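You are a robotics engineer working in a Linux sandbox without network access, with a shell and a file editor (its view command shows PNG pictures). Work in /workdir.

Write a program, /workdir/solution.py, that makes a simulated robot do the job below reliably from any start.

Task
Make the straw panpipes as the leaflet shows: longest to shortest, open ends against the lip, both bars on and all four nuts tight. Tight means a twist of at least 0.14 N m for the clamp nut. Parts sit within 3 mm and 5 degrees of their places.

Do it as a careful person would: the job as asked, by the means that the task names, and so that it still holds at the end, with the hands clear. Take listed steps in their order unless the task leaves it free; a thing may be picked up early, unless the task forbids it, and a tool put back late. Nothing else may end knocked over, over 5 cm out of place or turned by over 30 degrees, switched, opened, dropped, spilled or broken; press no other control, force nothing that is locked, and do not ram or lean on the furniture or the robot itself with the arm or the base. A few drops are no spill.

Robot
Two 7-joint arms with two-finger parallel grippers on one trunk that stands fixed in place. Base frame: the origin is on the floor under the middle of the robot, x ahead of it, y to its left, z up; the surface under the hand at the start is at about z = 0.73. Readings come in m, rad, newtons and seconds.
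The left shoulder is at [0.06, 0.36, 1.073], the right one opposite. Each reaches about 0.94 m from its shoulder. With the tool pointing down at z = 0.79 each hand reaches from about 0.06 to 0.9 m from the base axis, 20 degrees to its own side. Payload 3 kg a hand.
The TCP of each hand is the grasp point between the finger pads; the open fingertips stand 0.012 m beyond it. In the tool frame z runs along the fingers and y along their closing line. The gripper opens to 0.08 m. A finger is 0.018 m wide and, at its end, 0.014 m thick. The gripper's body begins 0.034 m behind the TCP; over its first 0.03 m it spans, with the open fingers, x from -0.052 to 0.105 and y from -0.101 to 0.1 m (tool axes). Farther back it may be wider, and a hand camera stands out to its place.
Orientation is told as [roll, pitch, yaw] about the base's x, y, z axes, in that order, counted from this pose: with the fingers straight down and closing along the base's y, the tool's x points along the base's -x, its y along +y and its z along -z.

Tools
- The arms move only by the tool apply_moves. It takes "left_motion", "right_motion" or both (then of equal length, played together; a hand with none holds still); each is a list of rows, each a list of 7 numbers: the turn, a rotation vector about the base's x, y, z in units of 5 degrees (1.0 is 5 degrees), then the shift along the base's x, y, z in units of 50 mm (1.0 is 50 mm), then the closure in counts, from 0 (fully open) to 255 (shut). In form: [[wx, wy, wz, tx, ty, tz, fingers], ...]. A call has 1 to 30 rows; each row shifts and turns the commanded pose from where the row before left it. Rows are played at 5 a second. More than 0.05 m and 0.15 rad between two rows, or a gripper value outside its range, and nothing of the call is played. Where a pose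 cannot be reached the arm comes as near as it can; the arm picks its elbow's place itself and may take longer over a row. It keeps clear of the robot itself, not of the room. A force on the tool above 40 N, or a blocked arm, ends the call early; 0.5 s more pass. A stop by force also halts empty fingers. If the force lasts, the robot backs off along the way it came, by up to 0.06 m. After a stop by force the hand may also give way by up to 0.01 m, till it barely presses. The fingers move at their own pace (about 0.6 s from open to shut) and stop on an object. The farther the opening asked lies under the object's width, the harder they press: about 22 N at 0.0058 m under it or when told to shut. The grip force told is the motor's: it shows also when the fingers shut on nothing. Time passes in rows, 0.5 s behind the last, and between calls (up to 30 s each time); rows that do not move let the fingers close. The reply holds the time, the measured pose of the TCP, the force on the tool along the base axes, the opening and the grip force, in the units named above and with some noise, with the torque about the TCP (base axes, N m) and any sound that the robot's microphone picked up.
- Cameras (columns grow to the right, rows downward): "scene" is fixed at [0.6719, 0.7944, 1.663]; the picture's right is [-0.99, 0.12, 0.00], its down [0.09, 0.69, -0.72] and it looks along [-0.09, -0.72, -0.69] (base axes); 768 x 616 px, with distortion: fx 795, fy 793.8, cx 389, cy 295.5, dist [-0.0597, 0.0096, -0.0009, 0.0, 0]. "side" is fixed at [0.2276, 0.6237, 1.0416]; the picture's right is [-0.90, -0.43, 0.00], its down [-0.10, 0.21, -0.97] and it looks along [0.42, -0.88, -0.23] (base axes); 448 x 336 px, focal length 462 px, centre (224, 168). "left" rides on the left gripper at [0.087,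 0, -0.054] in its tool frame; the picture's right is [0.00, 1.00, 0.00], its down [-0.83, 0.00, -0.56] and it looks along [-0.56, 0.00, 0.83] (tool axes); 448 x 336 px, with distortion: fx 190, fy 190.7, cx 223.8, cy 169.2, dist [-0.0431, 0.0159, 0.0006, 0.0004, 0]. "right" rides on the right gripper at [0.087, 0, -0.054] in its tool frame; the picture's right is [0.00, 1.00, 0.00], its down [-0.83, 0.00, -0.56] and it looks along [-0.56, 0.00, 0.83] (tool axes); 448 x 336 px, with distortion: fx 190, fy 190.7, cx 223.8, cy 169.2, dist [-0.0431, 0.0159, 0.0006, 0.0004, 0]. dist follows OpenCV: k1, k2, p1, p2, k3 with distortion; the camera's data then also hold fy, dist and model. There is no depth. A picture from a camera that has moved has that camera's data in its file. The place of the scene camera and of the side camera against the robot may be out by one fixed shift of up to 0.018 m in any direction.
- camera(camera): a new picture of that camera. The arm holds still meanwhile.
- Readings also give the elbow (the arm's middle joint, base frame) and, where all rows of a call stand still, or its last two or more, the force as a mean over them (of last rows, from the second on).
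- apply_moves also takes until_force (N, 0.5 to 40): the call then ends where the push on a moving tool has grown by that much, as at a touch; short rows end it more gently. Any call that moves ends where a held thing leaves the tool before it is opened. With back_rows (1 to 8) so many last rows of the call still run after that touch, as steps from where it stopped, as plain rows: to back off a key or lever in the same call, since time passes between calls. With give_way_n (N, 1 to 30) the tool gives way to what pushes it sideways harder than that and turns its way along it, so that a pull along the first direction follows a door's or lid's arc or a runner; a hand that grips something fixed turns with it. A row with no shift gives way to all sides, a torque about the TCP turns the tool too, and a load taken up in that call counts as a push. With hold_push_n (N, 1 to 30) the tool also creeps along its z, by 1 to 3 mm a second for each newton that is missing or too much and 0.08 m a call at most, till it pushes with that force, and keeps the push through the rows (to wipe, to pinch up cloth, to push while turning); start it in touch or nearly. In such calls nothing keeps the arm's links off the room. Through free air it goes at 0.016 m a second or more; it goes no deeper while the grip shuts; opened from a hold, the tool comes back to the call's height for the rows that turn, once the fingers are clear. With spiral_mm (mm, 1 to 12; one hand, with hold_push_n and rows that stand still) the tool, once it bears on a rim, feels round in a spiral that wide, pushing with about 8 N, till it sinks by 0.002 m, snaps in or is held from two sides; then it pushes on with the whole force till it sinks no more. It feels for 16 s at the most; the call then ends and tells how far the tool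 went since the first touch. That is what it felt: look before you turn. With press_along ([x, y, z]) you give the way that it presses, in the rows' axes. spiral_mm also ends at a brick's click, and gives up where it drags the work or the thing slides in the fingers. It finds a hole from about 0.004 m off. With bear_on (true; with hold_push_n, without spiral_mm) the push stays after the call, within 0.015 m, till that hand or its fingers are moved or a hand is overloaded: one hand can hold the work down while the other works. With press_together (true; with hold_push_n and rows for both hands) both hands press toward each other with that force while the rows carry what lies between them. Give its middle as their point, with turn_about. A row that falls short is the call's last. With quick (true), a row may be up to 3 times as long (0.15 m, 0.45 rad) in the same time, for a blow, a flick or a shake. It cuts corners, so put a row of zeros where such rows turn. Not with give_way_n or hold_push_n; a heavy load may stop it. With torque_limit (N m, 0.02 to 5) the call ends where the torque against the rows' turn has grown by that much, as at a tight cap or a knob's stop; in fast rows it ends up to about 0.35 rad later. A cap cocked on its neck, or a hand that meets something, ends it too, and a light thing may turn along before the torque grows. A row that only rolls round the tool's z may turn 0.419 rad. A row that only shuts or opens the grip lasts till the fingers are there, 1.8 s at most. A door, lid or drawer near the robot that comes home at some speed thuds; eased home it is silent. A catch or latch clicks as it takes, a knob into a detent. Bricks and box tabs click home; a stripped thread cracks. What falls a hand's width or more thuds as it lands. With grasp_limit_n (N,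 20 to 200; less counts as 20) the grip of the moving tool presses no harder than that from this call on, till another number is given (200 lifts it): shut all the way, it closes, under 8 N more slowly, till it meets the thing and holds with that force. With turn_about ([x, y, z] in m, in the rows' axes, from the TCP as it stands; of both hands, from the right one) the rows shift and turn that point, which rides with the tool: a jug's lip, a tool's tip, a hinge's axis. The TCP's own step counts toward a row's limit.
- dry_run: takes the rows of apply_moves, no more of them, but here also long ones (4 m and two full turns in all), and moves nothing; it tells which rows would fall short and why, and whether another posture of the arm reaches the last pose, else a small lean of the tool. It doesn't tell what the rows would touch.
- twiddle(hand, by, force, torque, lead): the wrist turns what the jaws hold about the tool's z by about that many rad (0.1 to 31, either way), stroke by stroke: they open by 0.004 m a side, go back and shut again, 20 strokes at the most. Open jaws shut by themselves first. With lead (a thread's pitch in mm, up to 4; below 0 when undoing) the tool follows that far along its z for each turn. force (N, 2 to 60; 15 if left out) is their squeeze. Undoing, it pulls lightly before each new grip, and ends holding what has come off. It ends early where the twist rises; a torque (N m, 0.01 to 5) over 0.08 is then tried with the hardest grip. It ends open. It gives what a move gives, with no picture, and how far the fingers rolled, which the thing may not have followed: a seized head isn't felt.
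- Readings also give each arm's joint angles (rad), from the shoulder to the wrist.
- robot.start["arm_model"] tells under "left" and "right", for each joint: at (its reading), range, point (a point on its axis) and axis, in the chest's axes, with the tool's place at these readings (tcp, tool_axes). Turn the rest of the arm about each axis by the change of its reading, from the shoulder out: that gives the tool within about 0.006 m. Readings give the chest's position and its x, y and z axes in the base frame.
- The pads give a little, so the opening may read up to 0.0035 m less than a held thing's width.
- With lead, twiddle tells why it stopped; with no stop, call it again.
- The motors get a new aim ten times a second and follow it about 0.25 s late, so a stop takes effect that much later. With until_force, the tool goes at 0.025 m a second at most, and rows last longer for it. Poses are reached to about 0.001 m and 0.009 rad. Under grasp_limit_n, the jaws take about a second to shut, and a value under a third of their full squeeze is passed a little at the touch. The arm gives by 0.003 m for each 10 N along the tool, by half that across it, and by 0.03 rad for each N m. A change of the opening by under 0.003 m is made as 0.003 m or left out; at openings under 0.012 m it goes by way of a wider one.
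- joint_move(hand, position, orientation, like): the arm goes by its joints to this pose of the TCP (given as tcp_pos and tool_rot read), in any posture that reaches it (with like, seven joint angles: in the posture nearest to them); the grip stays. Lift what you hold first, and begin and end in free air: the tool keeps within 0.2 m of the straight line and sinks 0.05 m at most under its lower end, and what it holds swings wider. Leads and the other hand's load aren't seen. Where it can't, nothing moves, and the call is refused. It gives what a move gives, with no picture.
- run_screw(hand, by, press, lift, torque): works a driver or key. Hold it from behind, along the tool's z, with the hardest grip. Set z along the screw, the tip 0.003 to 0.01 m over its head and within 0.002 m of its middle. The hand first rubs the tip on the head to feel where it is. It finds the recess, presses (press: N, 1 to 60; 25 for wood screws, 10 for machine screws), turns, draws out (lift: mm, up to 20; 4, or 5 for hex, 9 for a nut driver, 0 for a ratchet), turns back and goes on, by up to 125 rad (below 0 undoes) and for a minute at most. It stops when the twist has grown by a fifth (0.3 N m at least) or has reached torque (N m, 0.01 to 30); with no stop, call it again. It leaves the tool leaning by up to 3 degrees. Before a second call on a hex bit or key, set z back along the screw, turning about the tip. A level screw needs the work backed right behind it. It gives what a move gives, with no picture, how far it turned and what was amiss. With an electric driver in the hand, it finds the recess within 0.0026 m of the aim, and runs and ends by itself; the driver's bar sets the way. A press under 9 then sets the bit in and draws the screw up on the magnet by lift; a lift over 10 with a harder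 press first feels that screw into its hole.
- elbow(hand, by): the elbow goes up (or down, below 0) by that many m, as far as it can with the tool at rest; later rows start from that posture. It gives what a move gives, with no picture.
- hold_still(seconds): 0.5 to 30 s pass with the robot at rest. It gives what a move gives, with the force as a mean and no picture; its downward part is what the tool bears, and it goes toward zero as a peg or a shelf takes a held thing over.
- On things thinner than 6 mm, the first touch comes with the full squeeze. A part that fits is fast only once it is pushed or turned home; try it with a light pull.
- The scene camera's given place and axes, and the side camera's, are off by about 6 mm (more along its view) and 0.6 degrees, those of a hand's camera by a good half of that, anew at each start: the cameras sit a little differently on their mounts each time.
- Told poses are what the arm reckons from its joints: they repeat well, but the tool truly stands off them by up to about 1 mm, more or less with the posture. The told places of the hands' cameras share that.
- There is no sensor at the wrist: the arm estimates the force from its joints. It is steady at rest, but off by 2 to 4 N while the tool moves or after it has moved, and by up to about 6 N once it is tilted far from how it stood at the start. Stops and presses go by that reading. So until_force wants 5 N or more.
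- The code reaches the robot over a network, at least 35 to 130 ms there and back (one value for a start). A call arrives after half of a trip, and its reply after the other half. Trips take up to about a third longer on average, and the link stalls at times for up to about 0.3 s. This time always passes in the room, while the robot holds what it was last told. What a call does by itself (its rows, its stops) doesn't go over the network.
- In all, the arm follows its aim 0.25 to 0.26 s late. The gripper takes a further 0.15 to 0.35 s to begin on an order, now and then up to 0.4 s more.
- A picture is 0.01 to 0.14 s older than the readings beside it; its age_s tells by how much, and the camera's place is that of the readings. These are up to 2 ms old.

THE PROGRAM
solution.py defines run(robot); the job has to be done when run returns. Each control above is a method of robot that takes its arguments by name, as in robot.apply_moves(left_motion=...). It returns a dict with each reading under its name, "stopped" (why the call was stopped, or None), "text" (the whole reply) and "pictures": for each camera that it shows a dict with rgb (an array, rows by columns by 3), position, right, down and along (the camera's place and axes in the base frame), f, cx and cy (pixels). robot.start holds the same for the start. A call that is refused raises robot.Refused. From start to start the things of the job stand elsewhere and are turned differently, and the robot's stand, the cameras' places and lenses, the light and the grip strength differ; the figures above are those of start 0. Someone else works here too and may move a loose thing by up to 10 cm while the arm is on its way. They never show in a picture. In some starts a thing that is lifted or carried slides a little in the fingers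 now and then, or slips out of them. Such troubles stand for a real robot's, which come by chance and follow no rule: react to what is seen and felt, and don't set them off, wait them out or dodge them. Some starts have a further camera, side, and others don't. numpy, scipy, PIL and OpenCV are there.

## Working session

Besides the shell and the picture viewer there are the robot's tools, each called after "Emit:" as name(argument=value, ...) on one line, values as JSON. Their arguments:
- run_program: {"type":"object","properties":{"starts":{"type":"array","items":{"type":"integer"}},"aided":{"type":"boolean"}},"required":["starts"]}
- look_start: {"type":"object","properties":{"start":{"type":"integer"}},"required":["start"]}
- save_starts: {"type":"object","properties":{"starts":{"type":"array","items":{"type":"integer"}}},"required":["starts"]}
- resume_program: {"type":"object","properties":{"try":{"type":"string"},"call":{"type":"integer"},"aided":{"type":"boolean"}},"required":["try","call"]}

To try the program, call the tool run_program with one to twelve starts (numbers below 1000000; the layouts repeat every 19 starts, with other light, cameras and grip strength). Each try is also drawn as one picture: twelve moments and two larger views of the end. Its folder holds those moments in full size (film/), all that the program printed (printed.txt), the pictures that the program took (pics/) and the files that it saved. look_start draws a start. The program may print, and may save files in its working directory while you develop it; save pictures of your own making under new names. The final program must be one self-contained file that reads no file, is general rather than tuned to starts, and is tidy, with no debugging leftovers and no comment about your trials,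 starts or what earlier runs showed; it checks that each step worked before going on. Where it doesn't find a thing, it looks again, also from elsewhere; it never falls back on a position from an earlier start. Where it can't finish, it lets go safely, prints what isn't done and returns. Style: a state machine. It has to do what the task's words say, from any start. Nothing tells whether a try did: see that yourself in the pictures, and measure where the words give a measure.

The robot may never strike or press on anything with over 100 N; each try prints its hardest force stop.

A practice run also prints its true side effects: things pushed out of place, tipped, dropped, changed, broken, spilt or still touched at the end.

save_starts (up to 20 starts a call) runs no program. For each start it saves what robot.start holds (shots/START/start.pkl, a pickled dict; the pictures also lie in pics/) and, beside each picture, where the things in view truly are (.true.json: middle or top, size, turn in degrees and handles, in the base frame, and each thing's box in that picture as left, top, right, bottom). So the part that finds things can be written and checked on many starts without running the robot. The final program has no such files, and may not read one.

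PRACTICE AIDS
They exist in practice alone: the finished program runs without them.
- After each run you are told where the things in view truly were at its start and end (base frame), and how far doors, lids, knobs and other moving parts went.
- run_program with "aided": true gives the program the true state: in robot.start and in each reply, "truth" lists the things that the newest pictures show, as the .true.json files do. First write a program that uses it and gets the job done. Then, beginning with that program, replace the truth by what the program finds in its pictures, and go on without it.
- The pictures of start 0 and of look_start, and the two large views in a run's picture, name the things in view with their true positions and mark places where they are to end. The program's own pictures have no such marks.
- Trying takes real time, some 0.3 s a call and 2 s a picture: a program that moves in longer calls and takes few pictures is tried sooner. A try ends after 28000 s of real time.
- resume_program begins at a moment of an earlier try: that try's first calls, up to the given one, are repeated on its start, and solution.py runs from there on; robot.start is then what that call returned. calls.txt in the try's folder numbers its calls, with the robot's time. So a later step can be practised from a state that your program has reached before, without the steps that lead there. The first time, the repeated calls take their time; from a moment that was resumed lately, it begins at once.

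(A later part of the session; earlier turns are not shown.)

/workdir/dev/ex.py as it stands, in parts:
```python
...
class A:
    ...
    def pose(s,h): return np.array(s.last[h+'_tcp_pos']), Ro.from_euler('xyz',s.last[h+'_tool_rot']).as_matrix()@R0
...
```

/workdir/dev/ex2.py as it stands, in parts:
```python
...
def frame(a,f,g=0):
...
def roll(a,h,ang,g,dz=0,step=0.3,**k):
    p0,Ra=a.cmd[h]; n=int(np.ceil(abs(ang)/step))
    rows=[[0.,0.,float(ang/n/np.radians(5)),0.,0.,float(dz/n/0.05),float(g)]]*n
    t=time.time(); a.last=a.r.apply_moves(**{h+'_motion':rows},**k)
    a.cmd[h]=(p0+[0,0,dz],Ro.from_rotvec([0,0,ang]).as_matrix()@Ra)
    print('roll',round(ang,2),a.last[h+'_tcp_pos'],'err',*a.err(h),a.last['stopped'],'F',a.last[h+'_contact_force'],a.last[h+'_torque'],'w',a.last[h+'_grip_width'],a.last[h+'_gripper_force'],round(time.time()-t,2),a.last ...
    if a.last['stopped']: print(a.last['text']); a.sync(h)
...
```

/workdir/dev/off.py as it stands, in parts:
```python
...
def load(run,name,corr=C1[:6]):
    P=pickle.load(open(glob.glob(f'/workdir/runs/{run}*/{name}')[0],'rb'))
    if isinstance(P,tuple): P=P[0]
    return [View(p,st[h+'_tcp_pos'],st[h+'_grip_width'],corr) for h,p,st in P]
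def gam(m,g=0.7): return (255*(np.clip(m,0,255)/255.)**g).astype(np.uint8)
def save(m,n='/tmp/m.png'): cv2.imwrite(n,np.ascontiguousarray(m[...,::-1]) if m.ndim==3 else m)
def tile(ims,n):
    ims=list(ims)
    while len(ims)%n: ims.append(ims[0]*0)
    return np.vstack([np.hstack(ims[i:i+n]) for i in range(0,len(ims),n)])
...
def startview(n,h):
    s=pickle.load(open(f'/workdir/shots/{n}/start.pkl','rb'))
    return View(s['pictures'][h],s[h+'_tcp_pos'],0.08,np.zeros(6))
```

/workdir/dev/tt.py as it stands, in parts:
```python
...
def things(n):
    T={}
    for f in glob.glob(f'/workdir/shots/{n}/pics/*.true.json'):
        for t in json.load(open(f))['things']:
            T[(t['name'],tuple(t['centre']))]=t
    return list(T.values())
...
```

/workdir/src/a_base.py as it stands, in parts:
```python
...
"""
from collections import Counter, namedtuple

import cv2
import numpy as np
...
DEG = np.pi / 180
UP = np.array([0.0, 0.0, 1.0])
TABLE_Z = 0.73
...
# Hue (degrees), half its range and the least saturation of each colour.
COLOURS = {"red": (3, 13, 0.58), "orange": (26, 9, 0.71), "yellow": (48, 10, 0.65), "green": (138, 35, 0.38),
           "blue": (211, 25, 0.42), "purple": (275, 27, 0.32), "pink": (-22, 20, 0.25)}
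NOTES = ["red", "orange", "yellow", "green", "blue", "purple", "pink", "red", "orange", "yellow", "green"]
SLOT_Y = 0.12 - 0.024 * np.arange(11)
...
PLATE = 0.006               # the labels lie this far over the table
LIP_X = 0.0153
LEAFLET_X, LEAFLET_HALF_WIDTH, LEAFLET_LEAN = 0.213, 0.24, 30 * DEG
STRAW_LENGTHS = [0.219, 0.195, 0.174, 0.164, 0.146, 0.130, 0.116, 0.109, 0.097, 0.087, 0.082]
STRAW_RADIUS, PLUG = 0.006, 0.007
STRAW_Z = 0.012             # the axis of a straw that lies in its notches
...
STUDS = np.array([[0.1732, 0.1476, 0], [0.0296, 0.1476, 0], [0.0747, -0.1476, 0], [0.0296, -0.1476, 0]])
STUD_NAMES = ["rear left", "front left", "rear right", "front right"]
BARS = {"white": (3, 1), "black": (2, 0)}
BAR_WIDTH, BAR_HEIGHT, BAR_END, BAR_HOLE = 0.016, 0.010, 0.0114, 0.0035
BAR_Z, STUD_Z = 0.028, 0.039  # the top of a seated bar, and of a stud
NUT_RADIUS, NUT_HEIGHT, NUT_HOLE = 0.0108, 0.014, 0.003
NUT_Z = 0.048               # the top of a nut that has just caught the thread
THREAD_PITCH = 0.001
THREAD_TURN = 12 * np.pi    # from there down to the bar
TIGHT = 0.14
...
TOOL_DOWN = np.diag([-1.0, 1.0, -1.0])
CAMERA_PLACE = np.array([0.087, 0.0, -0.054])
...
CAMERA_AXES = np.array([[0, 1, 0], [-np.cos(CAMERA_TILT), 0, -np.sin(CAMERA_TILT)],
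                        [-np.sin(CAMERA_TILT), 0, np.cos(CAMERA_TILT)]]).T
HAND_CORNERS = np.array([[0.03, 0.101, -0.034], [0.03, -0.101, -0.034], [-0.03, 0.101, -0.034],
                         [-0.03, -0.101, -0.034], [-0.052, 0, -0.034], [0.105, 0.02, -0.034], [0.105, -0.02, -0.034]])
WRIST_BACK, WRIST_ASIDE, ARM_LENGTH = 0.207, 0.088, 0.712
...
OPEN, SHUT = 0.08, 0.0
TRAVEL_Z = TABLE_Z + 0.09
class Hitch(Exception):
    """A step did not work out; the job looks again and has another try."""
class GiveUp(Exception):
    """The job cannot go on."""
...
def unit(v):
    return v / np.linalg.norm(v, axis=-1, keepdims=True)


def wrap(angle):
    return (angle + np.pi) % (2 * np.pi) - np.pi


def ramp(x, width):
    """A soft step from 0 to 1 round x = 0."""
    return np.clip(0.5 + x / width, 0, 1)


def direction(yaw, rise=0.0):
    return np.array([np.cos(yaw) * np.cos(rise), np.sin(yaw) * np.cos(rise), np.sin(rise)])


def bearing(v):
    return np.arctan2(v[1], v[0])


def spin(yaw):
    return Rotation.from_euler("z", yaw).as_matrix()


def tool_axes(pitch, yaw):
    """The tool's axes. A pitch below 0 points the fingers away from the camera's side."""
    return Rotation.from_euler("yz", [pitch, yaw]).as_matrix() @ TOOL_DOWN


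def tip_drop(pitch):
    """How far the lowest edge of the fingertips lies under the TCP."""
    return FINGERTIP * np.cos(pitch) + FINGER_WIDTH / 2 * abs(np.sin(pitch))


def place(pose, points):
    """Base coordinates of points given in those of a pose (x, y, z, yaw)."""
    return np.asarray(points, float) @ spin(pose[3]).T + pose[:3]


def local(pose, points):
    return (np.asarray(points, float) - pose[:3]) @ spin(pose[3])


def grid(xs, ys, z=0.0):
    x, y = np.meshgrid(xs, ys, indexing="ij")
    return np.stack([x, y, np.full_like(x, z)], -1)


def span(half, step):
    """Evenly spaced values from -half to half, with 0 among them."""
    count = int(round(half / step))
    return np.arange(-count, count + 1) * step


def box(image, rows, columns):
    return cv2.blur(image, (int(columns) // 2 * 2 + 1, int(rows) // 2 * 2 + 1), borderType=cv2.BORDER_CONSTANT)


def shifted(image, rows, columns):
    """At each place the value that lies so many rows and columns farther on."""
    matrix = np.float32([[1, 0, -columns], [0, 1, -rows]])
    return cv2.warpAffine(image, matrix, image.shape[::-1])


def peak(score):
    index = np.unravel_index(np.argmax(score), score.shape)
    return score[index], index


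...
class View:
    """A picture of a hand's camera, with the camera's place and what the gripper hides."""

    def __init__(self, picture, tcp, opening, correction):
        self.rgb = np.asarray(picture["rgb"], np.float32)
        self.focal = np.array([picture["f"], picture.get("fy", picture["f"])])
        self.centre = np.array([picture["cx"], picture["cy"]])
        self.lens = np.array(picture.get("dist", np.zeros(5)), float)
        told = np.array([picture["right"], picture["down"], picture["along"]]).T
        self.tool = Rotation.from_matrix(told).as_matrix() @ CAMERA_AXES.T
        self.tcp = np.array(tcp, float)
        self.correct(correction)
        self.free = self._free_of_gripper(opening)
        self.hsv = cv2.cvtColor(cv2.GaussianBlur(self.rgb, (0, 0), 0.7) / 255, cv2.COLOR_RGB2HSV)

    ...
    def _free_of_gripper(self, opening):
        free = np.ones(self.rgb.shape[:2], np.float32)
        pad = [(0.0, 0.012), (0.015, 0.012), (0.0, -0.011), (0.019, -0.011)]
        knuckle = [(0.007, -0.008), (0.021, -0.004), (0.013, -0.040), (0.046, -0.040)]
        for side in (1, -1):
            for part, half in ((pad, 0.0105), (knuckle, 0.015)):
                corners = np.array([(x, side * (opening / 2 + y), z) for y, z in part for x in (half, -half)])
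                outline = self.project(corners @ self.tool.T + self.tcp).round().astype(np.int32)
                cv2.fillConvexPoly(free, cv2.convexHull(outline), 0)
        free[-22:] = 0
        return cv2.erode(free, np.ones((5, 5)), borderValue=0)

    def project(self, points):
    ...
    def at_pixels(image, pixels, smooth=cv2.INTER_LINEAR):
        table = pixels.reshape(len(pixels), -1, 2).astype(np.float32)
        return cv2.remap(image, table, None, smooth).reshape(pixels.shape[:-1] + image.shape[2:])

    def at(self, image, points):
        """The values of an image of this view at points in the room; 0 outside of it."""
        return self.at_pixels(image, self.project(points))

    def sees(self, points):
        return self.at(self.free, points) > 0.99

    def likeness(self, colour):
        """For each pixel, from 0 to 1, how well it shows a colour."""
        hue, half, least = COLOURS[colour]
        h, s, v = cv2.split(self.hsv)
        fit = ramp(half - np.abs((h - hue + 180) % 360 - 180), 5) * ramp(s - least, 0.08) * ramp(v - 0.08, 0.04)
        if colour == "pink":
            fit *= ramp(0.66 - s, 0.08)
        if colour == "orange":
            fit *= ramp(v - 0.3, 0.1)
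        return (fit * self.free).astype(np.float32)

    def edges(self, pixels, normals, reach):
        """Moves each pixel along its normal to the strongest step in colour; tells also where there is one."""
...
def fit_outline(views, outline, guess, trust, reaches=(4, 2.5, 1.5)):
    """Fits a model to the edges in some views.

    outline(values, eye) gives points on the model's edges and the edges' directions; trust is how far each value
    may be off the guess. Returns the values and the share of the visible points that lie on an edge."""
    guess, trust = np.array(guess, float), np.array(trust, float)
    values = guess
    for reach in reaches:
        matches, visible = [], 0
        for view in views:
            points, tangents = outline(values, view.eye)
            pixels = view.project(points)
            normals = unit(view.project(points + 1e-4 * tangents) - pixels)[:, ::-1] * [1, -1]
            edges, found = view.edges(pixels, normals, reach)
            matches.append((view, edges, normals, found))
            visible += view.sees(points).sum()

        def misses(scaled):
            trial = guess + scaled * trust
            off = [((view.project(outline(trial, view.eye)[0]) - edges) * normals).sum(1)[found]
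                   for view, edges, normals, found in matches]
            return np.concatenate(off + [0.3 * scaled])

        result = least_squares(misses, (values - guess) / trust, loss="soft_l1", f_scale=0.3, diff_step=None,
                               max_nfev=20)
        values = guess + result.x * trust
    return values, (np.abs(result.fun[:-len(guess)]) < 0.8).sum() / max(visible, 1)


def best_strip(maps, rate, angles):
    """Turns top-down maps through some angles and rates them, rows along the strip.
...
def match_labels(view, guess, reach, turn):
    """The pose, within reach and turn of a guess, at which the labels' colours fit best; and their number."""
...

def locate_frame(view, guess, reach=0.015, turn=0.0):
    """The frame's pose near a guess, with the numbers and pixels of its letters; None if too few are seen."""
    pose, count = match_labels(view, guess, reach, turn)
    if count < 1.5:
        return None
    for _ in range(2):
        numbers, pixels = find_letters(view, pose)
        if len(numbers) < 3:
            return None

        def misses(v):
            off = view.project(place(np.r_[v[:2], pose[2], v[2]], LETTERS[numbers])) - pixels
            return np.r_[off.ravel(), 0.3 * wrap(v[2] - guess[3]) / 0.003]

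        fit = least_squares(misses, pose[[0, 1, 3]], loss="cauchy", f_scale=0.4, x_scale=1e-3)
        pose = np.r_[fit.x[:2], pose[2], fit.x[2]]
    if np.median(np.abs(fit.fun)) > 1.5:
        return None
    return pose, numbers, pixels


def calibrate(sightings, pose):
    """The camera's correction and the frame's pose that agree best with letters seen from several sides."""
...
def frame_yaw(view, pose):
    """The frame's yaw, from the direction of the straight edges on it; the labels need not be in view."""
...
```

```bash
cd /workdir; python3 - <<'E'
s=open('src/a_base.py').read()
s=s.replace('''COLOURS = {"red": (3, 13, 0.58), "orange": (26, 9, 0.71),''','''COLOURS = {"red": (1, 13, 0.58), "orange": (25, 9, 0.70),''')
s=s.replace('''    def __init__(self, picture, tcp, opening, correction):
        self.rgb = np.asarray(picture["rgb"], np.float32)
''','''    def __init__(self, picture, tcp, opening, correction, wood):
        self.rgb = np.asarray(picture["rgb"], np.float32)
        self.wood = wood
''')
s=s.replace('''        h, s, v = cv2.split(self.hsv)
        fit = ramp(half - np.abs((h - hue + 180) % 360 - 180), 5) * ramp(s - least, 0.08) * ramp(v - 0.08, 0.04)
        if colour == "pink":
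            fit *= ramp(0.66 - s, 0.08)
        if colour == "orange":
            fit *= ramp(v - 0.3, 0.1)
''','''        h, s, v = cv2.split(self.hsv)
        fit = ramp(half - np.abs((h - hue + 180) % 360 - 180), 5) * ramp(v - 0.09, 0.04)
        if colour == "pink":
            fit *= ramp(0.66 - s, 0.08)
        if colour == "orange":  # the frame's wood has the same hue, but is paler or much darker
            least = self.wood + 0.1
            fit *= ramp(v - 0.2, 0.08)
        fit *= ramp(s - least, 0.08)
''')
s=s.replace('''        knuckle = [(0.007, -0.008), (0.021, -0.004), (0.013, -0.040), (0.046, -0.040)]
        for side in (1, -1):
            for part, half in ((pad, 0.0105), (knuckle, 0.015)):''','''        knuckle = [(0.007, -0.008), (0.019, -0.004), (0.012, -0.040), (0.035, -0.040)]
        for side in (1, -1):
            for part, half in ((pad, 0.0105), (knuckle, 0.013)):''')
s=s.replace(''', f_scale=0.3, diff_step=None,
                               max_nfev=20)''',''', f_scale=0.3, max_nfev=20)''')
open('src/a_base.py','w').write(s)
s=open('dev/off.py').read().replace("],corr) for","],corr,0.65) for").replace("np.zeros(6))","np.zeros(6),0.6)")
open('dev/off.py','w').write(s)
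E
cat > src/b_parts.py <<'E'


def top_down(view, z, step):
    """Points on a level plane round the place that a view looks at."""
    ahead = view.axes[:, 2]
    middle = view.eye + ahead * (z - view.eye[2]) / ahead[2]
    half = 1.15 * (view.eye[2] - z)
    return middle + grid(span(half, step), span(half, step)), middle


# ---------------------------------------------------------------------------------------------- straws
# A straw is given by five numbers: the middle of its open end, and the yaw and rise of the way to its plug.

def seat_of_straw(frame, number):
    return np.r_[place(frame, [LIP_X, SLOT_Y[number], STRAW_Z]), frame[3], 0.0]


def point_on(rod, distance):
    return rod[:3] + np.multiply.outer(distance, direction(*rod[3:]))


def spot_straw(view, number, allowed):
    """Searches a whole view for a straw, in the places that allowed(points) lets pass. Gives its rough pose."""
    step, length = 0.002, STRAW_LENGTHS[number] - PLUG
    points, middle = top_down(view, TABLE_Z + 0.016, step)
    colour = view.likeness(NOTES[number])
    flat = view.at(colour, points) * allowed(points)
    cut_off = np.maximum(flat, ~view.sees(points))

    def rate(body, beyond):
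        core, cap = box(body, length / step, 3), box(beyond, 7, 3)
        ends = sum(shifted(cap, side * (length / 2 + 0.017) / step, 0) for side in (1, -1))
        return core - 0.4 * (shifted(core, 0, 8) + shifted(core, 0, -8)) - 0.4 * ends

    score, offset, yaw = best_strip([flat, cut_off], rate, np.arange(0, 180, 2.5) * DEG)
    if score < 0.62:
        return None
    centre = middle + np.r_[offset * step, 0]
    ends = []
    for turn in (yaw, yaw + np.pi):
        beyond = length / 2 + span(0.022, 0.001)
        lines = place(np.r_[centre, turn], grid(beyond, span(0.003, 0.0015)))
        last = np.argmax(np.cumsum(view.at(colour, lines).mean(1) - 0.5)[:-16])
        pale = view.at(view.rgb, lines).min(-1).mean(1)
        plug = pale[last + 2:last + 8].max() / (pale[last + 12:last + 17].mean() + 10)
        ends.append((plug, np.r_[centre + beyond[last] * direction(turn), wrap(turn + np.pi), 0.0]))
    return min(ends, key=lambda end: end[0])[1]


def straw_outline(length):
    distances = np.arange(0.005, length - PLUG - 0.004, 0.003)

    def outline(straw, eye):
        axis = direction(*straw[3:])
        toward = eye - straw[:3] - axis * ((eye - straw[:3]) @ axis)
        lean = STRAW_RADIUS / np.linalg.norm(toward)
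        front, side = unit(toward), np.cross(axis, unit(toward))
        sides = [point_on(straw, distances) + STRAW_RADIUS * (lean * front + k * np.sqrt(1 - lean ** 2) * side)
                 for k in (1, -1)]
        return np.vstack(sides), np.tile(axis, (2 * len(distances), 1))

    return outline


def with_open_end(view, straw, number, reach):
    """The straw, shifted along itself to where a view shows the rim of its open end; None if it shows none."""
    step = 0.00025
    distances = span(reach + 0.012, step)
    axis = direction(*straw[3:])
    toward = view.eye - straw[:3]
    front = unit(toward - axis * (toward @ axis))
    ridge = point_on(straw, distances) + STRAW_RADIUS * front
    lines = ridge[:, None] + span(0.0015, 0.0015)[:, None] * np.cross(axis, front)
    colour = view.at(view.likeness(NOTES[number]), lines).mean(1)
    first = np.argmax(np.cumsum(0.4 - colour))
    if colour[first:first + 60].mean() < 0.4 or abs(distances[first]) > reach + 0.008:
        return None
    mouth = 2 * STRAW_RADIUS * max(-(toward @ axis), 0) / (toward @ front)
    brightening = gaussian_filter1d(view.at(view.rgb, lines).max(-1).mean(1), 2, order=1)
    near = np.abs(distances - distances[first] - mouth / 2) < mouth / 2 + 0.002
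    return np.r_[point_on(straw, distances[near][np.argmax(brightening[near])]), straw[3:]]


def measure_straw(views, rough, number):
    """A straw's pose from a view from beside it and, last, one from over it; None if it is not there."""
    length = STRAW_LENGTHS[number]
    colours = [view.likeness(NOTES[number]) for view in views]
    sideways, heights = span(0.03, 0.0005), np.arange(0.004, 0.055, 0.0005) + TABLE_Z - rough[2]
    section = grid(sideways, heights)[..., [2, 0, 1]]
    stations = []
    for distance in np.linspace(0.022, min(length - 0.025, 0.13), 4):
        points = place(rough, section + np.multiply.outer(distance + span(0.006, 0.003), [1, 0, 0])[:, None, None])
        agreement = 1.0
        for view, colour in zip(views, colours):
            profile = view.at(colour, points).mean(0)
            ridge = 2 * uniform_filter1d(profile, 23, axis=0) - 1.7 * uniform_filter1d(profile, 47, axis=0)
            agreement = agreement * np.maximum(ridge + uniform_filter1d(profile, 31, axis=0), 0)
        score, index = peak(agreement)
        if score > 0.5:
            stations.append(np.r_[distance, points[2][index]])
    if len(stations) < 2:
        return None
    stations = np.array(stations)
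    slope, start = np.polyfit(stations[:, 0], stations[:, 1:], 1)
    straw = with_open_end(views[-1], np.r_[start, bearing(slope), np.arcsin(unit(slope)[2])], number, 0.025)
    if straw is None:
        return None
    straw, share = fit_outline(views, straw_outline(length), straw, [0.003, 0.003, 0.003, 0.04, 0.08])
    return with_open_end(views[-1], straw, number, 0.008) if share > 0.5 else None


def measure_held_straw(view, expected, number):
    """The pose of the straw in the fingers, which may have slid since it was gripped."""
    straw = with_open_end(view, expected, number, 0.025)
    if straw is None:
        return None
    straw, share = fit_outline([view], straw_outline(0.06), straw, [0.001, 0.001, 0.003, 0.01, 0.04])
    return with_open_end(view, straw, number, 0.01) if share > 0.4 else None


def gap_to_lip(view, frame, number):
    """How far a straw that lies in its notches is from the lip; None if it does not lie in them."""
    seat, length = seat_of_straw(frame, number), STRAW_LENGTHS[number]
    axis = point_on(seat, np.arange(0.025, length - PLUG, 0.002))
    seen = view.sees(axis)
    if seen.sum() < 10 or view.at(view.likeness(NOTES[number]), axis[seen]).mean() < 0.55:
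        return None
    straw, share = fit_outline([view], straw_outline(length), seat, [0.001, 0.002, 0.0003, 0.02, 0.002], (3, 1.5))
    ends = local(frame, point_on(straw, np.array([0.0, length])))
    if share < 0.4 or np.abs(ends[:, 1] - SLOT_Y[number]).max() > 0.0028:
        return None
    straw = with_open_end(view, straw, number, 0.02)
    return None if straw is None else local(frame, straw[:3])[0] - LIP_X


# ---------------------------------------------------------------------------------------------- bars
# A bar is given by five numbers: the middle of the top of one hole, and the yaw and rise of the way to the other.

def hole_distance(name):
    right, left = STUDS[list(BARS[name])]
    return np.linalg.norm(left - right)


def seat_of_bar(frame, name):
    right, left = place(frame, STUDS[list(BARS[name])] + BAR_Z * UP)
    return np.r_[right, bearing(left - right), 0.0]


def bar_maps(view, points, name):
    """How bright (for the black bar: how dark) and how grey a view is at some points."""
    rgb = view.at(view.rgb, points)
    shade = np.log(rgb.min(-1) + 10) if name == "white" else -np.log(rgb.max(-1) + 10)
    grey = ramp(0.3 - np.ptp(rgb, axis=-1) / (rgb.max(-1) + 10), 0.12) * view.sees(points)
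    return [shade.astype(np.float32), grey.astype(np.float32)]


def bar_ridge(shade, grey):
    """From 0 to 1, how much each place of maps with 2 mm pixels looks like the middle of a bar along the rows."""
    core, flank = box(shade, 9, 5), box(shade, 9, 1)
    left, right = (core - np.minimum(shifted(flank, 0, 6 * k), shifted(flank, 0, 9 * k)) for k in (1, -1))
    return np.clip(np.minimum(left, right) / 0.25, 0, 1) * box(grey, 9, 5)


def spot_bar(view, name, allowed):
    """Searches a whole view for a bar. Gives its rough pose, from the hole that lies more to the right."""
    step, length = 0.002, hole_distance(name) + 2 * BAR_END
    points, middle = top_down(view, TABLE_Z + 0.023, step)
    shade, grey = bar_maps(view, points, name)

    def rate(*maps):
        ridge = bar_ridge(*maps)
        return box(ridge, length / step, 3) + 0.05 * box(ridge, length / step + 10, 7)

    score, offset, yaw = best_strip([shade, grey * allowed(points)], rate, np.arange(0, 180, 1.5) * DEG)
    if score < 0.5:
        return None
    return np.r_[middle + np.r_[offset * step, 0] - hole_distance(name) / 2 * direction(yaw), yaw, 0.0]


def bar_outline(length):
    """The outline of a bar's first hole, of the end beside it, and of its sides over some length."""
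    distances = np.arange(-0.007, length, 0.004)
    angles = np.arange(12) * np.pi / 6

    def outline(bar, eye):
        along, across = direction(*bar[3:]), direction(bar[3] + np.pi / 2)
        down = np.cross(across, along) * BAR_HEIGHT
        toward = eye - bar[:3]
        radial = np.outer(np.cos(angles), along) + np.outer(np.sin(angles), across)
        end = point_on(bar, -BAR_END) + np.outer(span(0.005, 0.00125), across)
        points = [bar[:3] + BAR_HOLE * radial, end + down * (toward @ along < -BAR_END)]
        tangents = [np.roll(radial, -3, 0), np.tile(across, (len(end), 1))]
        for side in (across, -across):
            points.append(point_on(bar, distances) + side * BAR_WIDTH / 2 + down * (toward @ side > BAR_WIDTH / 2))
            tangents.append(np.tile(along, (len(distances), 1)))
        return np.vstack(points), np.vstack(tangents)

    return outline


def best_shift(views, outline, guess, shifts):
    """The guess, moved by that one of the shifts which puts its outline on the strongest edges."""
    score = 0.0
    for view in views:
        soft = cv2.GaussianBlur(np.log(view.rgb + 15), (0, 0), 1.0)
        slopes = [np.gradient(soft, axis=axis) * view.free[..., None] for axis in (1, 0)]
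        points, tangents = outline(guess, view.eye)
        runs = unit(view.project(points + 1e-4 * tangents) - view.project(points))
        pixels = view.project(points + shifts[:, None])
        across = (view.at_pixels(slopes[0], pixels) * runs[:, 1:] - view.at_pixels(slopes[1], pixels) * runs[:, :1])
        score = score + np.sqrt(np.linalg.norm(across, axis=-1)).sum(1)
    return np.r_[guess[:3] + shifts[np.argmax(score)], guess[3:]]


def measure_bar(views, rough):
    """A bar's pose from views over its first hole; None if it is not there."""
    shifts = np.stack(np.meshgrid(span(0.02, 0.001), span(0.012, 0.001), np.arange(-0.014, 0.035, 0.002)), -1)
    bar = best_shift(views, bar_outline(0.03), rough, shifts.reshape(-1, 3) @ spin(rough[3]).T)
    trust = [0.003, 0.003, 0.004, 0.05, 0.08]
    bar, _ = fit_outline(views, bar_outline(0.05), bar, trust)
    bar, share = fit_outline(views, bar_outline(0.16), bar, trust)
    return bar if share > 0.6 else None


def measure_held_bar(view, expected):
    """The pose of the bar in the fingers, which may have slid since it was gripped."""
    shifts = grid(span(0.015, 0.0005), span(0.012, 0.001))[..., [0, 2, 1]]
    bar = best_shift([view], bar_outline(0.02), expected, shifts.reshape(-1, 3) @ spin(expected[3]).T)
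    bar, share = fit_outline([view], bar_outline(0.2), bar, [0.002, 0.002, 0.003, 0.01, 0.04])
    return bar if share > 0.6 else None


def bar_is_on(view, frame, name):
    """Whether a bar lies where its studs put it, with neither end raised."""
    seat, length = seat_of_bar(frame, name), hole_distance(name)
    distances = np.arange(-0.05, length + 0.05, 0.002)
    points = place(seat, grid(distances, span(0.024, 0.002)))
    ridge = bar_ridge(*bar_maps(view, points, name))[:, 11:14].max(1)
    between = (distances > 0.02) & (distances < length - 0.02) & view.sees(points[:, 12])
    if between.sum() < 60 or ridge[between].mean() < 0.5:
        return False
    for end in (seat, np.r_[point_on(seat, length), seat[3] + np.pi, 0.0]):
        shifts = np.multiply.outer(span(0.025, 0.0005), direction(end[3]))
        if np.linalg.norm(best_shift([view], bar_outline(0.02), end, shifts)[:3] - end[:3]) > 0.004:
            return False
    return True


# ---------------------------------------------------------------------------------------------- nuts
# A nut is given by five numbers: its middle, and the turn about x and y that takes the vertical to its axis.

def nut_axis(nut):
    return Rotation.from_rotvec([nut[3], nut[4], 0]).apply(UP)


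def nut_tilt(nut):
    return np.arccos(abs(nut_axis(nut)[2]))


def spot_nuts(view, allowed):
    """The rough places of the nuts in a view."""
    step = 0.002
    points, _ = top_down(view, TABLE_Z + 0.013, step)
    red = view.at(view.likeness("red"), points)
    score = (box(red, 7, 7) - 1.2 * box(red, 21, 21) - 1.5 * box(red, 51, 51)) * allowed(points)
    score *= box(view.sees(points).astype(np.float32), 15, 15) > 0.9
    tops = (score > 0.15) & (score == cv2.dilate(score, np.ones((11, 11))))
    return list(points[tops])


def nut_outline(nut, eye):
    toward = eye - nut[:3]
    axis = nut_axis(nut)
    axis = axis if axis @ toward > 0 else -axis
    front = unit(toward - axis * (toward @ axis))
    side = np.cross(axis, front)
    angles = (np.arange(20) + 0.5) * np.pi / 10
    radial = np.outer(np.cos(angles), front) + np.outer(np.sin(angles), side)
    round_about = np.cross(axis, radial)
    faces = np.where(radial @ toward > NUT_RADIUS, -0.5, 0.5)
    points = [NUT_RADIUS * radial + NUT_HEIGHT * np.outer(faces, axis), NUT_RADIUS * np.array([side, -side]),
              NUT_HOLE * radial[::2] + NUT_HEIGHT / 2 * axis]
    return nut[:3] + np.vstack(points), np.vstack([round_about, [axis, axis], round_about[::2]])


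def measure_nut(views, rough):
    """A nut's pose from two or more views; None if there is none near the rough place."""
    heights = TABLE_Z + np.arange(0.006, 0.06, 0.0015)
    sight = (rough - views[0].eye) / (rough - views[0].eye)[2]
    points = grid(span(0.02, 0.001), span(0.02, 0.001)) + (rough + np.outer(heights - rough[2], sight))[:, None, None]
    agreement = 1.0
    for view in views:
        size = 0.006 * view.focal[0] / ((rough - view.eye) @ view.axes[:, 2])
        red = cv2.morphologyEx(view.likeness("red"), cv2.MORPH_CLOSE, np.ones((int(1.5 * size),) * 2))
        blob = cv2.GaussianBlur(red, (0, 0), size) - 0.7 * cv2.GaussianBlur(red, (0, 0), 2 * size)
        agreement = agreement * np.maximum(view.at(blob, points), 0)
    score, index = peak(agreement)
    if score ** (1 / len(views)) < 0.25:
        return None
    fits = []
    for tilt, yaw in [(0, 0)] + [(90, a) for a in range(0, 180, 30)] + [(40, a) for a in range(0, 360, 60)]:
        guess = np.r_[points[index], tilt * DEG * direction(yaw * DEG)[:2]]
        fits.append(fit_outline(views, nut_outline, guess, [0.003, 0.003, 0.003, 0.25, 0.25]))
        if fits[-1][1] > 0.85:
            break
    nut, share = max(fits, key=lambda fit: fit[1])
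    return nut if share > 0.55 else None
E
python3 - <<'E'
exec(open('/workdir/dev/off.py').read())
sys.path.insert(0,'/workdir/dev'); from tt import things
bad=0;N=0;E=[]
for n in range(0,38,1):
    T=things(n); F=[t for t in T if 'frame' in t['name']][0]; fr=np.array([F['centre'][0]-0.0915,F['centre'][1],0.736,0])
    al=lambda P:(local(fr,P)[...,0]<0.27)&~((np.abs(local(fr,P)[...,0])<0.02)&(np.abs(local(fr,P)[...,1])<0.14))
    out=[]
    for h in('right','left'):
        v=startview(n,h)
        for k,L in enumerate(STRAW_LENGTHS):
            t=[t for t in T if 'straw' in t['name'] and abs(t['size'][2]-L)<0.002][0]; c=np.array(t['centre'])
            if (c[1]<fr[1])!=(h=='right') or n%4!=k%4: continue
            ends=c+np.outer([-L/2-0.03,0,L/2+0.03],[1,0,0]); vis=v.sees(ends).all()
            r=spot_straw(v,k,al)
            if r is None:
                if vis: out.append((h,k,'missed'))
            else:
                e=r[:3]-(c-[L/2,0,0]); N+=1
                if np.abs(e[:2]).max()>0.015 or abs(r[3])>0.1: out.append((h,k,(e*1000).round(),round(r[3],2)))
    if out: print(n,out)
print(N)
E
```

```text
1 [('right', 5, array([  5., -18.,  -3.]), np.float64(0.13))]
2 [('right', 2, array([158.,   4.,  -4.]), np.float64(-3.14))]
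4 [('right', 8, array([ 1., -1., -4.]), np.float64(-0.17))]
5 [('left', 1, array([191.,  -3.,  -4.]), np.float64(-3.14))]
6 [('right', 2, array([168., -10.,  -4.]), np.float64(-3.14))]
8 [('right', 8, array([  3., 696.,  -4.]), np.float64(0.13))]
10 [('right', 2, array([168.,  -5.,  -4.]), np.float64(-3.14))]
12 [('right', 0, array([211.,  -3.,  -4.]), np.float64(-3.14))]
17 [('right', 5, array([ -7., -12.,  -3.]), np.float64(0.13)), ('left', 1, array([187.,  -2.,  -4.]), np.float64(-3.14)), ('left', 9, array([84., -2., -4.]), np.float64(-3.14))]
21 [('left', 1, array([185.,  -0.,  -4.]), np.float64(-3.14))]
33 [('right', 5, array([  4., -11.,  -3.]), np.float64(0.13))]
100
```

```bash
cd /workdir; python3 - <<'E'
exec(open('/workdir/dev/off.py').read())
sys.path.insert(0,'/workdir/dev'); from tt import things
ims=[]
for n,h,k in[(2,'right',2),(5,'left',1),(6,'right',2),(12,'right',0),(17,'left',1),(17,'left',9),(4,'right',8),(1,'right',5)]:
    T=things(n); L=STRAW_LENGTHS[k]; t=[t for t in T if 'straw' in t['name'] and abs(t['size'][2]-L)<0.002][0]; c=np.array(t['centre']); v=startview(n,h)
    P=c+grid(span(0.14,0.0004),span(0.025,0.0004)); ims.append(gam(v.at(v.rgb,P)).transpose(1,0,2))
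save(tile(ims,2))
E
```

```text
(no output)
```

View /tmp/m.png

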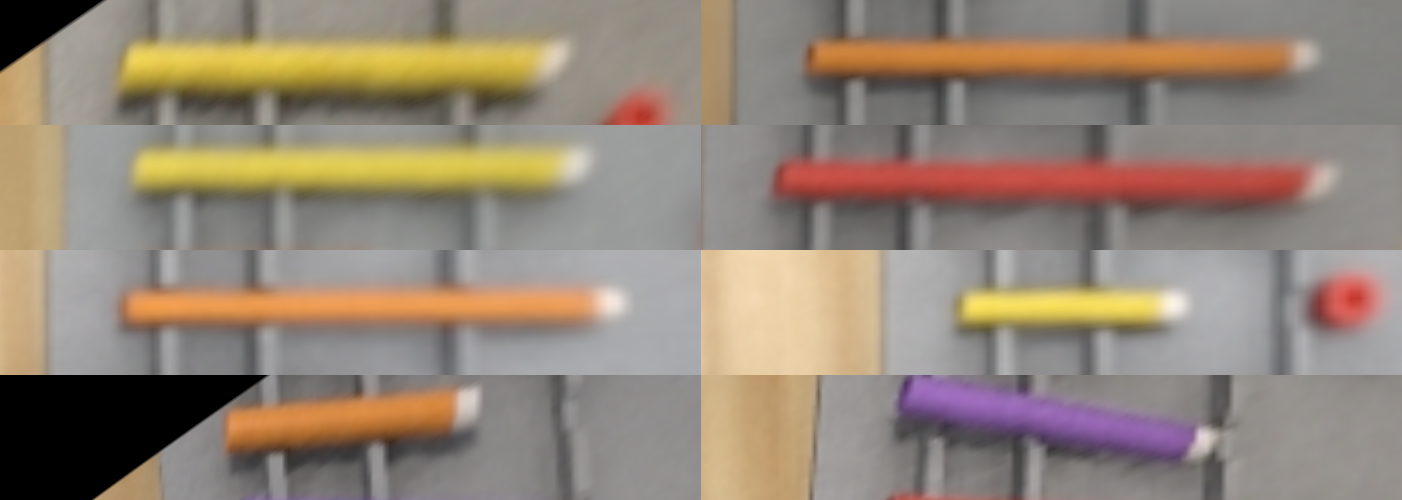

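```bash
cd /workdir; python3 - <<'E'
s=open('src/b_parts.py').read()
a=s.index("    centre = middle + np.r_[offset * step, 0]\n    ends = []"); b=s.index("def straw_outline")
s=s[:a]+'''    cells = grid(span(0.45 * length, 0.001), span(0.012, 0.001))
    points = place(np.r_[middle + np.r_[offset * step, 0], yaw], cells).reshape(-1, 3)
    weights = view.at(colour, points)
    centre = np.average(points, 0, weights)
    yaw = bearing(np.linalg.eigh(np.cov(points[:, :2].T, aweights=weights))[1][:, 1])
    ends = []
    for turn in (yaw, yaw + np.pi):
        beyond = length / 2 + span(0.03, 0.001)
        lines = place(np.r_[centre, turn], grid(beyond, [-0.013, -0.002, 0.002, 0.013]))
        last = np.argmax(np.cumsum(view.at(colour, lines[:, 1:3]).mean(1) - 0.5)[:-12])
        pale = uniform_filter1d(view.at(view.rgb, lines).min(-1), 3, axis=0)[last + 2:last + 11]
        plug = (pale[:, 1:3].mean(1) / (pale[:, [0, 3]].mean(1) + 10)).max()
        ends.append((plug, np.r_[centre + beyond[last] * direction(turn), wrap(turn + np.pi), 0.0]))
    return min(ends, key=lambda end: end[0])[1]


'''+s[b:]
open('src/b_parts.py','w').write(s)
s=open('src/a_base.py').read().replace("STRAW_RADIUS, PLUG = 0.006, 0.007","STRAW_RADIUS, PLUG = 0.006, 0.008"); open('src/a_base.py','w').write(s)
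E
python3 - <<'E'
exec(open('/workdir/dev/off.py').read())
sys.path.insert(0,'/workdir/dev'); from tt import things
N=0
for n in range(0,38,1):
    T=things(n); F=[t for t in T if 'frame' in t['name']][0]; fr=np.array([F['centre'][0]-0.0915,F['centre'][1],0.736,0])
    out=[]
    for h in('right','left'):
        al=lambda P:(local(fr,P)[...,0]<0.27)&((local(fr,P)[...,1]*(1 if h=='left' else -1))>0.16)
        v=startview(n,h)
        for k,L in enumerate(STRAW_LENGTHS):
            t=[t for t in T if 'straw' in t['name'] and abs(t['size'][2]-L)<0.002][0]; c=np.array(t['centre'])
            if (c[1]<fr[1])!=(h=='right') or n%2!=k%2: continue
            ends=c+np.outer([-L/2-0.03,0,L/2+0.03],[1,0,0]); vis=v.sees(ends).all()
            r=spot_straw(v,k,al)
            if r is None:
                if vis: out.append((h,k,'missed'))
            else:
                e=r[:3]-(c-[L/2,0,0]); N+=1
                if np.abs(e[:2]).max()>0.02 or abs(r[3])>0.15: out.append((h,k,(e*1000).round(),round(r[3],2)))
        nuts=spot_nuts(v,lambda P:al(P)&(np.abs(local(fr,P)[...,1])<0.55))
        if n<19: print(n,h[0],[tuple((q[:2]*1000).round().astype(int).tolist()) for q in nuts],end=' ')
    v=startview(n,'right')
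    for b in BARS:
        r=spot_bar(v,b,lambda P:local(fr,P)[...,0]<0.22); t=sorted([t for t in T if 'bar' in t['name']],key=lambda t:t['size'][0])[b=='black']
        if r is None: out.append((b,'missed')); continue
        e=(point_on(r,hole_distance(b)/2)-t['centre'])*1000
        if np.abs(e[:2]).max()>10: out.append((b,e.round()))
    if out or n<19: print(n,out)
print(N)
E
```

```text
0 r [(550, -478), (598, -478), (638, -478), (664, -478), (696, -476), (732, -516), (748, -476)] 0 l [(556, 164), (580, 164), (604, 164), (642, 164), (726, 322), (762, 76), (804, 24)] 0 []
1 r [(556, -510), (630, -506), (658, -504), (754, -498), (758, -594), (812, -454)] 1 l [(555, 156), (579, 326), (615, 156), (641, 156), (691, 330), (719, 310), (797, 40), (819, 122)] 1 [('right', 5, array([  6., -20.,  -3.]), np.float64(0.18))]
2 r [(553, -481), (617, -481), (699, -481), (705, -431), (749, -481), (751, -583)] 2 l [(555, 161), (597, 161), (637, 161), (691, 329), (719, 315), (739, 37), (803, 115)] 2 []
3 r [(558, -484), (624, -484), (652, -484), (678, -486), (704, -484), (754, -486), (804, -472), (830, -568)] 3 l [(559, 163), (643, 163), (709, 3), (723, 319), (785, 149)] 3 []
4 r [(559, -492), (609, -496), (633, -498), (655, -500), (679, -502), (709, -504), (759, -508), (769, -582), (813, -500)] 4 l [(559, 160), (603, 160), (641, 160), (723, 316), (759, 40), (803, 142)] 4 []
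5 r [(554, -489), (612, -491), (634, -493), (674, -495), (706, -551), (752, -501), (802, -491)] 5 l [(562, 160), (620, 160), (644, 160), (700, 340), (746, 38), (828, 60)] 5 []
6 r [(561, -483), (601, -485), (687, -483), (755, -485), (795, -593), (807, -471)] 6 l [(564, 163), (614, 163), (644, 163), (694, 329), (720, 3), (724, 317), (780, 71)] 6 []
7 r [(557, -592), (621, -592), (647, -590), (673, -592), (703, -590), (753, -644), (755, -590)] 7 l [(557, 67), (603, 65), (641, 67), (795, -19), (811, -63)] 7 []
8 r [(552, -491), (634, -487), (670, -485), (736, -517), (736, -435), (748, -481)] 8 l [(566, 164), (608, 162), (644, 164), (732, 2), (738, 62)] 8 [('right', 8, 'missed')]
9 r [(557, -486), (599, -486), (633, -486), (669, -486), (695, -486), (727, -440), (753, -488), (777, -586)] 9 l [(553, 160), (607, 160), (613, 324), (639, 160), (721, 320), (789, 34), (827, 80)] 9 []
10 r [(612, -512), (676, -510), (710, -510), (732, -512), (760, -510), (802, -510), (840, -610)] 10 l [(610, 158), (656, 158), (696, 158), (696, 160), (794, 44), (898, 104)] 10 []
11 r [(550, -531), (620, -531), (644, -531), (730, -483), (748, -531)] 11 l [(563, 110), (585, 110), (605, 110), (643, 110), (723, -20), (821, 60)] 11 []
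12 r [(560, -434), (592, -434), (620, -434), (642, -434), (678, -434), (704, -434), (754, -434), (768, -522), (780, -388)] 12 l [(552, 212), (598, 212), (638, 212), (786, 122), (836, 78)] 12 []
13 r [(556, -575), (624, -575), (754, -575), (820, -621)] 13 l [(553, 60), (599, 60), (635, 60), (687, 228), (717, 214), (727, -24), (815, -74)] 13 []
14 r [(553, -572), (613, -570), (643, -568), (675, -566), (753, -562), (757, -598)] 14 l [(565, 110), (609, 110), (643, 110), (715, 20), (813, -8)] 14 [('right', 8, 'missed')]
15 r [(560, -478), (606, -478), (642, -478), (680, -478), (716, -510), (754, -478), (760, -428)] 15 l [(558, 160), (604, 162), (612, 324), (642, 162), (724, 318), (776, 126), (784, 8)] 15 []
16 r [(563, -441), (617, -439), (645, -439), (681, -439), (707, -439), (733, -439), (755, -437), (789, -399), (823, -451)] 16 l [(560, 213), (604, 213), (646, 213), (724, 89), (734, 147)] 16 []
17 r [(549, -484), (605, -484), (631, -484), (669, -484), (695, -484), (747, -484), (815, -518)] 17 l [(570, 161), (604, 161), (648, 161), (648, 163), (712, 73), (772, 13)] 17 [('left', 1, array([186.,  -3.,  -4.]), np.float64(3.14)), ('black', array([-11.,   0.,   5.]))]
18 r [(603, -383), (657, -381), (685, -383), (703, -383), (725, -383), (785, -477), (801, -383), (833, -331)] 18 l [(612, 261), (658, 261), (666, 423), (666, 425), (666, 427), (698, 261), (824, 101), (880, 187)] 18 []
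24 [('right', 2, 'missed')]
25 [('white', array([  3., -12.,   5.]))]
27 [('right', 5, array([  1., -16.,  -3.]), np.float64(0.16))]
28 [('right', 2, 'missed')]
32 [('right', 2, array([169.,  -4.,  -4.]), np.float64(-3.14))]
33 [('right', 5, array([  4., -12.,  -3.]), np.float64(0.16))]
197
```

```bash
cd /workdir; sed -i 's/plug = (pale\[:, 1:3\].mean(1) \/ (pale\[:, \[0, 3\]\].mean(1) + 10)).max()/plug = (pale[:, 1:3].mean(1) \/ (pale[:, [0, 3]].max(1) + 10)).max()/' src/b_parts.py
cat > src/d_arm.py <<'E'


# ---------------------------------------------------------------------------------------------- an arm
# A pose of the hand is five numbers: the TCP, the pitch and the yaw. The yaw counts on past a half turn.

def raised(pose, height):
    return pose + np.r_[0, 0, height, 0, 0]


def carried(rod, before, after):
    """Where a straw or bar is once the hand that holds it has gone from one pose to another."""
    turn = tool_axes(*after[3:]) @ tool_axes(*before[3:]).T
    axis = turn @ direction(*rod[3:])
    return np.r_[after[:3] + turn @ (rod[:3] - before[:3]), bearing(axis), np.arcsin(axis[2])]


def pose_to_bring(rod, pose, goal):
    """The pose of the hand that brings a straw or bar, held as rod at pose, to a goal."""
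    turned = pose + np.r_[0, 0, 0, rod[4] - goal[4], wrap(goal[3] - rod[3])]
    return turned + np.r_[goal[:3] - carried(rod, pose, turned)[:3], 0, 0]


class Arm:
    """One arm: what it was last told, what it last read, and its camera."""

    def __init__(self, robot, name):
        self.robot, self.name, self.reply = robot, name, robot.start
        self.side = 1 if name == "left" else -1
        self.shoulder = np.add(robot.start["chest position"], robot.start["arm_model"][name]["point"][0])
        self.opening, self.pose = OPEN, np.zeros(5)
        self.correction, self.wood, self.calibrated = np.zeros(6), 0.6, False
        self._aim_where_it_is()

    def read(self, key):
        return np.array(self.reply[f"{self.name}_{key}"])

    @property
    def tcp(self):
        return self.read("tcp_pos")

    @property
    def holds_something(self):
        return self.opening == SHUT and self.read("grip_width") > 0.005

    def _aim_where_it_is(self):
        roll, pitch, yaw = self.read("tool_rot")
        self.axes = Rotation.from_euler("xyz", [roll, pitch, yaw]).as_matrix() @ TOOL_DOWN
        self.pose = np.r_[self.tcp, pitch, 0.0]
        self.pose[4] = self.middle_yaw(self.tcp) + wrap(yaw - self.middle_yaw(self.tcp))

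    def heading(self, point):
        return bearing(point[:3] - self.shoulder)

    def middle_yaw(self, point):
        """The yaw that has the last joint in the middle of its range."""
        return self.heading(point) - self.side * 45 * DEG

    def wound(self, pose):
        """The same pose, with that count of its yaw which suits the last joint."""
        return np.r_[pose[:4], self.middle_yaw(pose) + wrap(pose[4] - self.middle_yaw(pose))]

    def reaches(self, pose):
        fingers = tool_axes(*pose[3:])[:, 2]
        flange = pose[:3] - WRIST_BACK * fingers - self.shoulder
        wrist = flange - WRIST_ASIDE * unit(flange - fingers * (flange @ fingers))
        return np.linalg.norm(wrist) < ARM_LENGTH and abs(wrap(pose[4] - self.middle_yaw(pose))) < 150 * DEG

    def within_reach(self, pose):
        """The pose, drawn toward the shoulder as far as need be."""
        pose = self.wound(pose)
        for _ in range(60):
            if self.reaches(pose):
                break
            pose[:3] -= 0.01 * direction(self.heading(pose))
        return pose

    def follow(self, waypoints, step=0.045, settle=1, **options):
        """Goes through poses on straight lines. Tells whether it got through without a stop."""
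        poses, start = [], self.pose
        for goal in waypoints:
            change = goal - start
            only_rolls = not change[:4].any() and start[3] == 0
            count = max(np.linalg.norm(change[:3]) / step, np.linalg.norm(change[3:]) / (0.4 if only_rolls else 0.135))
            poses += list(start + np.outer(np.linspace(0, 1, int(np.ceil(count)) + 1)[1:], change))
            start = goal
        poses += [start] * (settle if poses else 1)
        closure = 255 * (1 - self.opening / OPEN)
        for first in range(0, len(poses), 30):
            rows = []
            for pose in poses[first:first + 30]:
                axes = tool_axes(*pose[3:])
                turn = Rotation.from_matrix(axes @ self.axes.T).as_rotvec()
                rows.append(np.r_[turn / (5 * DEG), (pose[:3] - self.pose[:3]) / 0.05, closure].round(6).tolist())
                self.pose, self.axes = pose.copy(), axes
            self.reply = self.robot.apply_moves(**{f"{self.name}_motion": rows}, **options)
            if self.reply["stopped"]:
                self._aim_where_it_is()
                return False
        return True

    def push(self, *waypoints, **options):
        """A move in touch with something: the hand need not get to the end, but must not be stopped."""
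        if not self.follow(waypoints, **options):
            raise Hitch(f"the {self.name} hand was stopped: {self.reply['stopped']}")

    def go(self, *waypoints, **options):
        """A move through free air. What the hand lands off its goal is made up for in the next move."""
        for _ in range(3):
            self.push(*waypoints, **options)
            miss = self.tcp - self.pose[:3]
            if np.linalg.norm(miss) < 0.004:
                self.pose[:3] += 0.7 * miss
                return
            self._aim_where_it_is()
            waypoints = waypoints[-1:]
        raise Hitch(f"the {self.name} hand does not get to {np.round(waypoints[-1][:3], 3)}")

    def turn(self, angle):
        """Turns the hand about the vertical through its TCP."""
        self.push(self.pose + [0, 0, 0, 0, angle], settle=0)

    def grip(self, opening, **options):
        self.opening = opening
        self.push(**options)

    def twist(self):
        """The torque about the vertical on the resting hand."""
        self.reply = self.robot.hold_still(seconds=0.5)
        return self.read("torque")[2]

    def look(self):
        picture = self.robot.camera(camera=self.name)["pictures"][self.name]
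        return View(picture, self.tcp, float(self.read("grip_width")), self.correction, self.wood)

    def pose_to_see(self, target, distance, pitch, yaw):
        axes = tool_axes(pitch, yaw)
        return self.wound(np.r_[target - axes @ (distance * CAMERA_AXES[:, 2] + CAMERA_PLACE), pitch, yaw])
E
cat > src/e_job.py <<'E'


# ---------------------------------------------------------------------------------------------- the job

Grasp = namedtuple("Grasp", "arm pose direct")  # direct: the same hand can take the part on to its place


class Job:
    """The state machine. Each state does one step and returns the next state, or None at the end."""

    TRIES = 8
    DRAW_IN = 0.045     # the frame is drawn so far from the leaflet, to make room for the hand
    STRAW_GRIP = 0.039  # from the open end
    BAR_GRIP = 0.068    # from the first hole, which thus stays in the camera's view

    def __init__(self, robot):
        self.arms = [Arm(robot, "right"), Arm(robot, "left")]
        self.arm = None                 # the arm at work; the other one is parked
        self.frame = self.first_place = self.home = None
        self.overviews = []
        self.tries = Counter()
        self.part = self.held = self.gap = None
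        self.straws_laid, self.bars_on, self.bar_astray = 0, [], False
        self.turned = [None] * 4        # how far each stud's nut has been run down
        self.tight = [False] * 4

    def run(self):
        state = self.find_frame
        try:
            while state:
                try:
                    state = state()
                except Hitch as hitch:
                    print(f"{state.__name__}: {hitch}")
                    self.count(state.__name__ + " failed", self.part)
                    state = self.recover
        except GiveUp as reason:
            print(f"Giving up: {reason}.")
            for step in (self.recover, self.park):
                try:
                    step()
                except Hitch as hitch:
                    print(hitch)
        self.report()

    def count(self, *what):
        """Counts a try at something, and returns how many went before it."""
        self.tries[what] += 1
        if self.tries[what] > self.TRIES:
            raise GiveUp(f"too many tries ({', '.join(map(str, what))})")
        return self.tries[what] - 1

    def report(self):
        missing = [f"{11 - self.straws_laid} straws"] if self.straws_laid < 11 else []
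        missing += [f"the {name} bar" for name in BARS if name not in self.bars_on]
        missing += [f"the {name} nut" for name, tight in zip(STUD_NAMES, self.tight) if not tight]
        print("Not done: " + ", ".join(missing) + "." if missing else "The panpipes are finished.")

    # ------------------------------------------------------------------------------------------ moving about

    def room(self, pose):
        """How far the hand at a pose is from the leaflet, which leans back behind the frame's first place."""
        corners = local(self.first_place, pose[:3] + HAND_CORNERS @ tool_axes(*pose[3:]).T)
        before = LEAFLET_X + (corners[:, 2] + PLATE) * np.tan(LEAFLET_LEAN) - corners[:, 0]
        return np.maximum(before, np.abs(corners[:, 1]) - LEAFLET_HALF_WIDTH).min()

    def can(self, arm, pose):
        return arm.reaches(pose) and self.room(pose) > 0.008

    def travel(self, goal, opening=None):
        """Up, across and down to a pose; the hand turns only where the leaflet is out of its sweep."""
        arm, goal = self.arm, self.arm.wound(goal)
        arm.opening = arm.opening if opening is None else opening
        ends = [raised(pose, max(TRAVEL_Z - pose[2], 0)) for pose in (arm.pose, goal)]
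        way = list(ends)
        if self.first_place is not None and min(map(self.room, np.linspace(*ends, 20))) < 0.008:
            for pose in ends:
                back = max(local(self.first_place, pose[:3])[0] - LEAFLET_X + 0.085, 0)
                way.insert(-1, pose - np.r_[back * direction(self.first_place[3]), 0, 0])
        arm.go(*way, goal)

    def park(self):
        if self.arm:
            self.travel(np.array([0.42, 0.52 * self.arm.side, TABLE_Z + 0.25, 0, 0]), OPEN)

    def use(self, arm):
        """Makes an arm the one at work, with the other one out of its way and its camera calibrated."""
        if arm is not self.arm:
            self.park()
            self.arm = arm
        if not arm.calibrated and self.frame is not None:
            self.calibrate_camera()

    def by_preference(self):
        return sorted(self.arms, key=lambda arm: arm is not self.arm)

    def bare_table(self, along=0.0):
        """A place on the table before the rest of the bars, within reach of both hands."""
        return place(self.home, [-0.2 + along, 0.08, -PLATE])

    def pick(self, pose, opening, width, squeeze):
        """Grips a part from just over it and lifts it. Returns the pose in which it was gripped."""
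        arm = self.arm
        arm.opening = opening
        arm.go(raised(pose, 0.022))
        if not arm.follow([pose], step=0.004, until_force=9) and arm.tcp[2] > pose[2] + 0.005:
            raise Hitch("something is in the way of the fingers")
        gripped = np.r_[arm.tcp, pose[3:]]
        arm.grip(SHUT, grasp_limit_n=squeeze)
        if not width - 0.0035 < arm.read("grip_width") < width + 0.0015:
            found = arm.read("grip_width")
            arm.grip(opening)
            raise Hitch(f"the fingers closed to {1000 * found:.0f} mm")
        arm.go(raised(gripped, 0.03), step=0.015, settle=0)
        return gripped

    def put_down(self, pose, opening):
        """Lowers what the hand holds till it is at a pose or touches, and lets go of it."""
        arm, pose = self.arm, self.arm.wound(pose)
        self.travel(raised(pose, 0.02))
        arm.follow([pose], step=0.004, until_force=7)
        arm.grip(opening)
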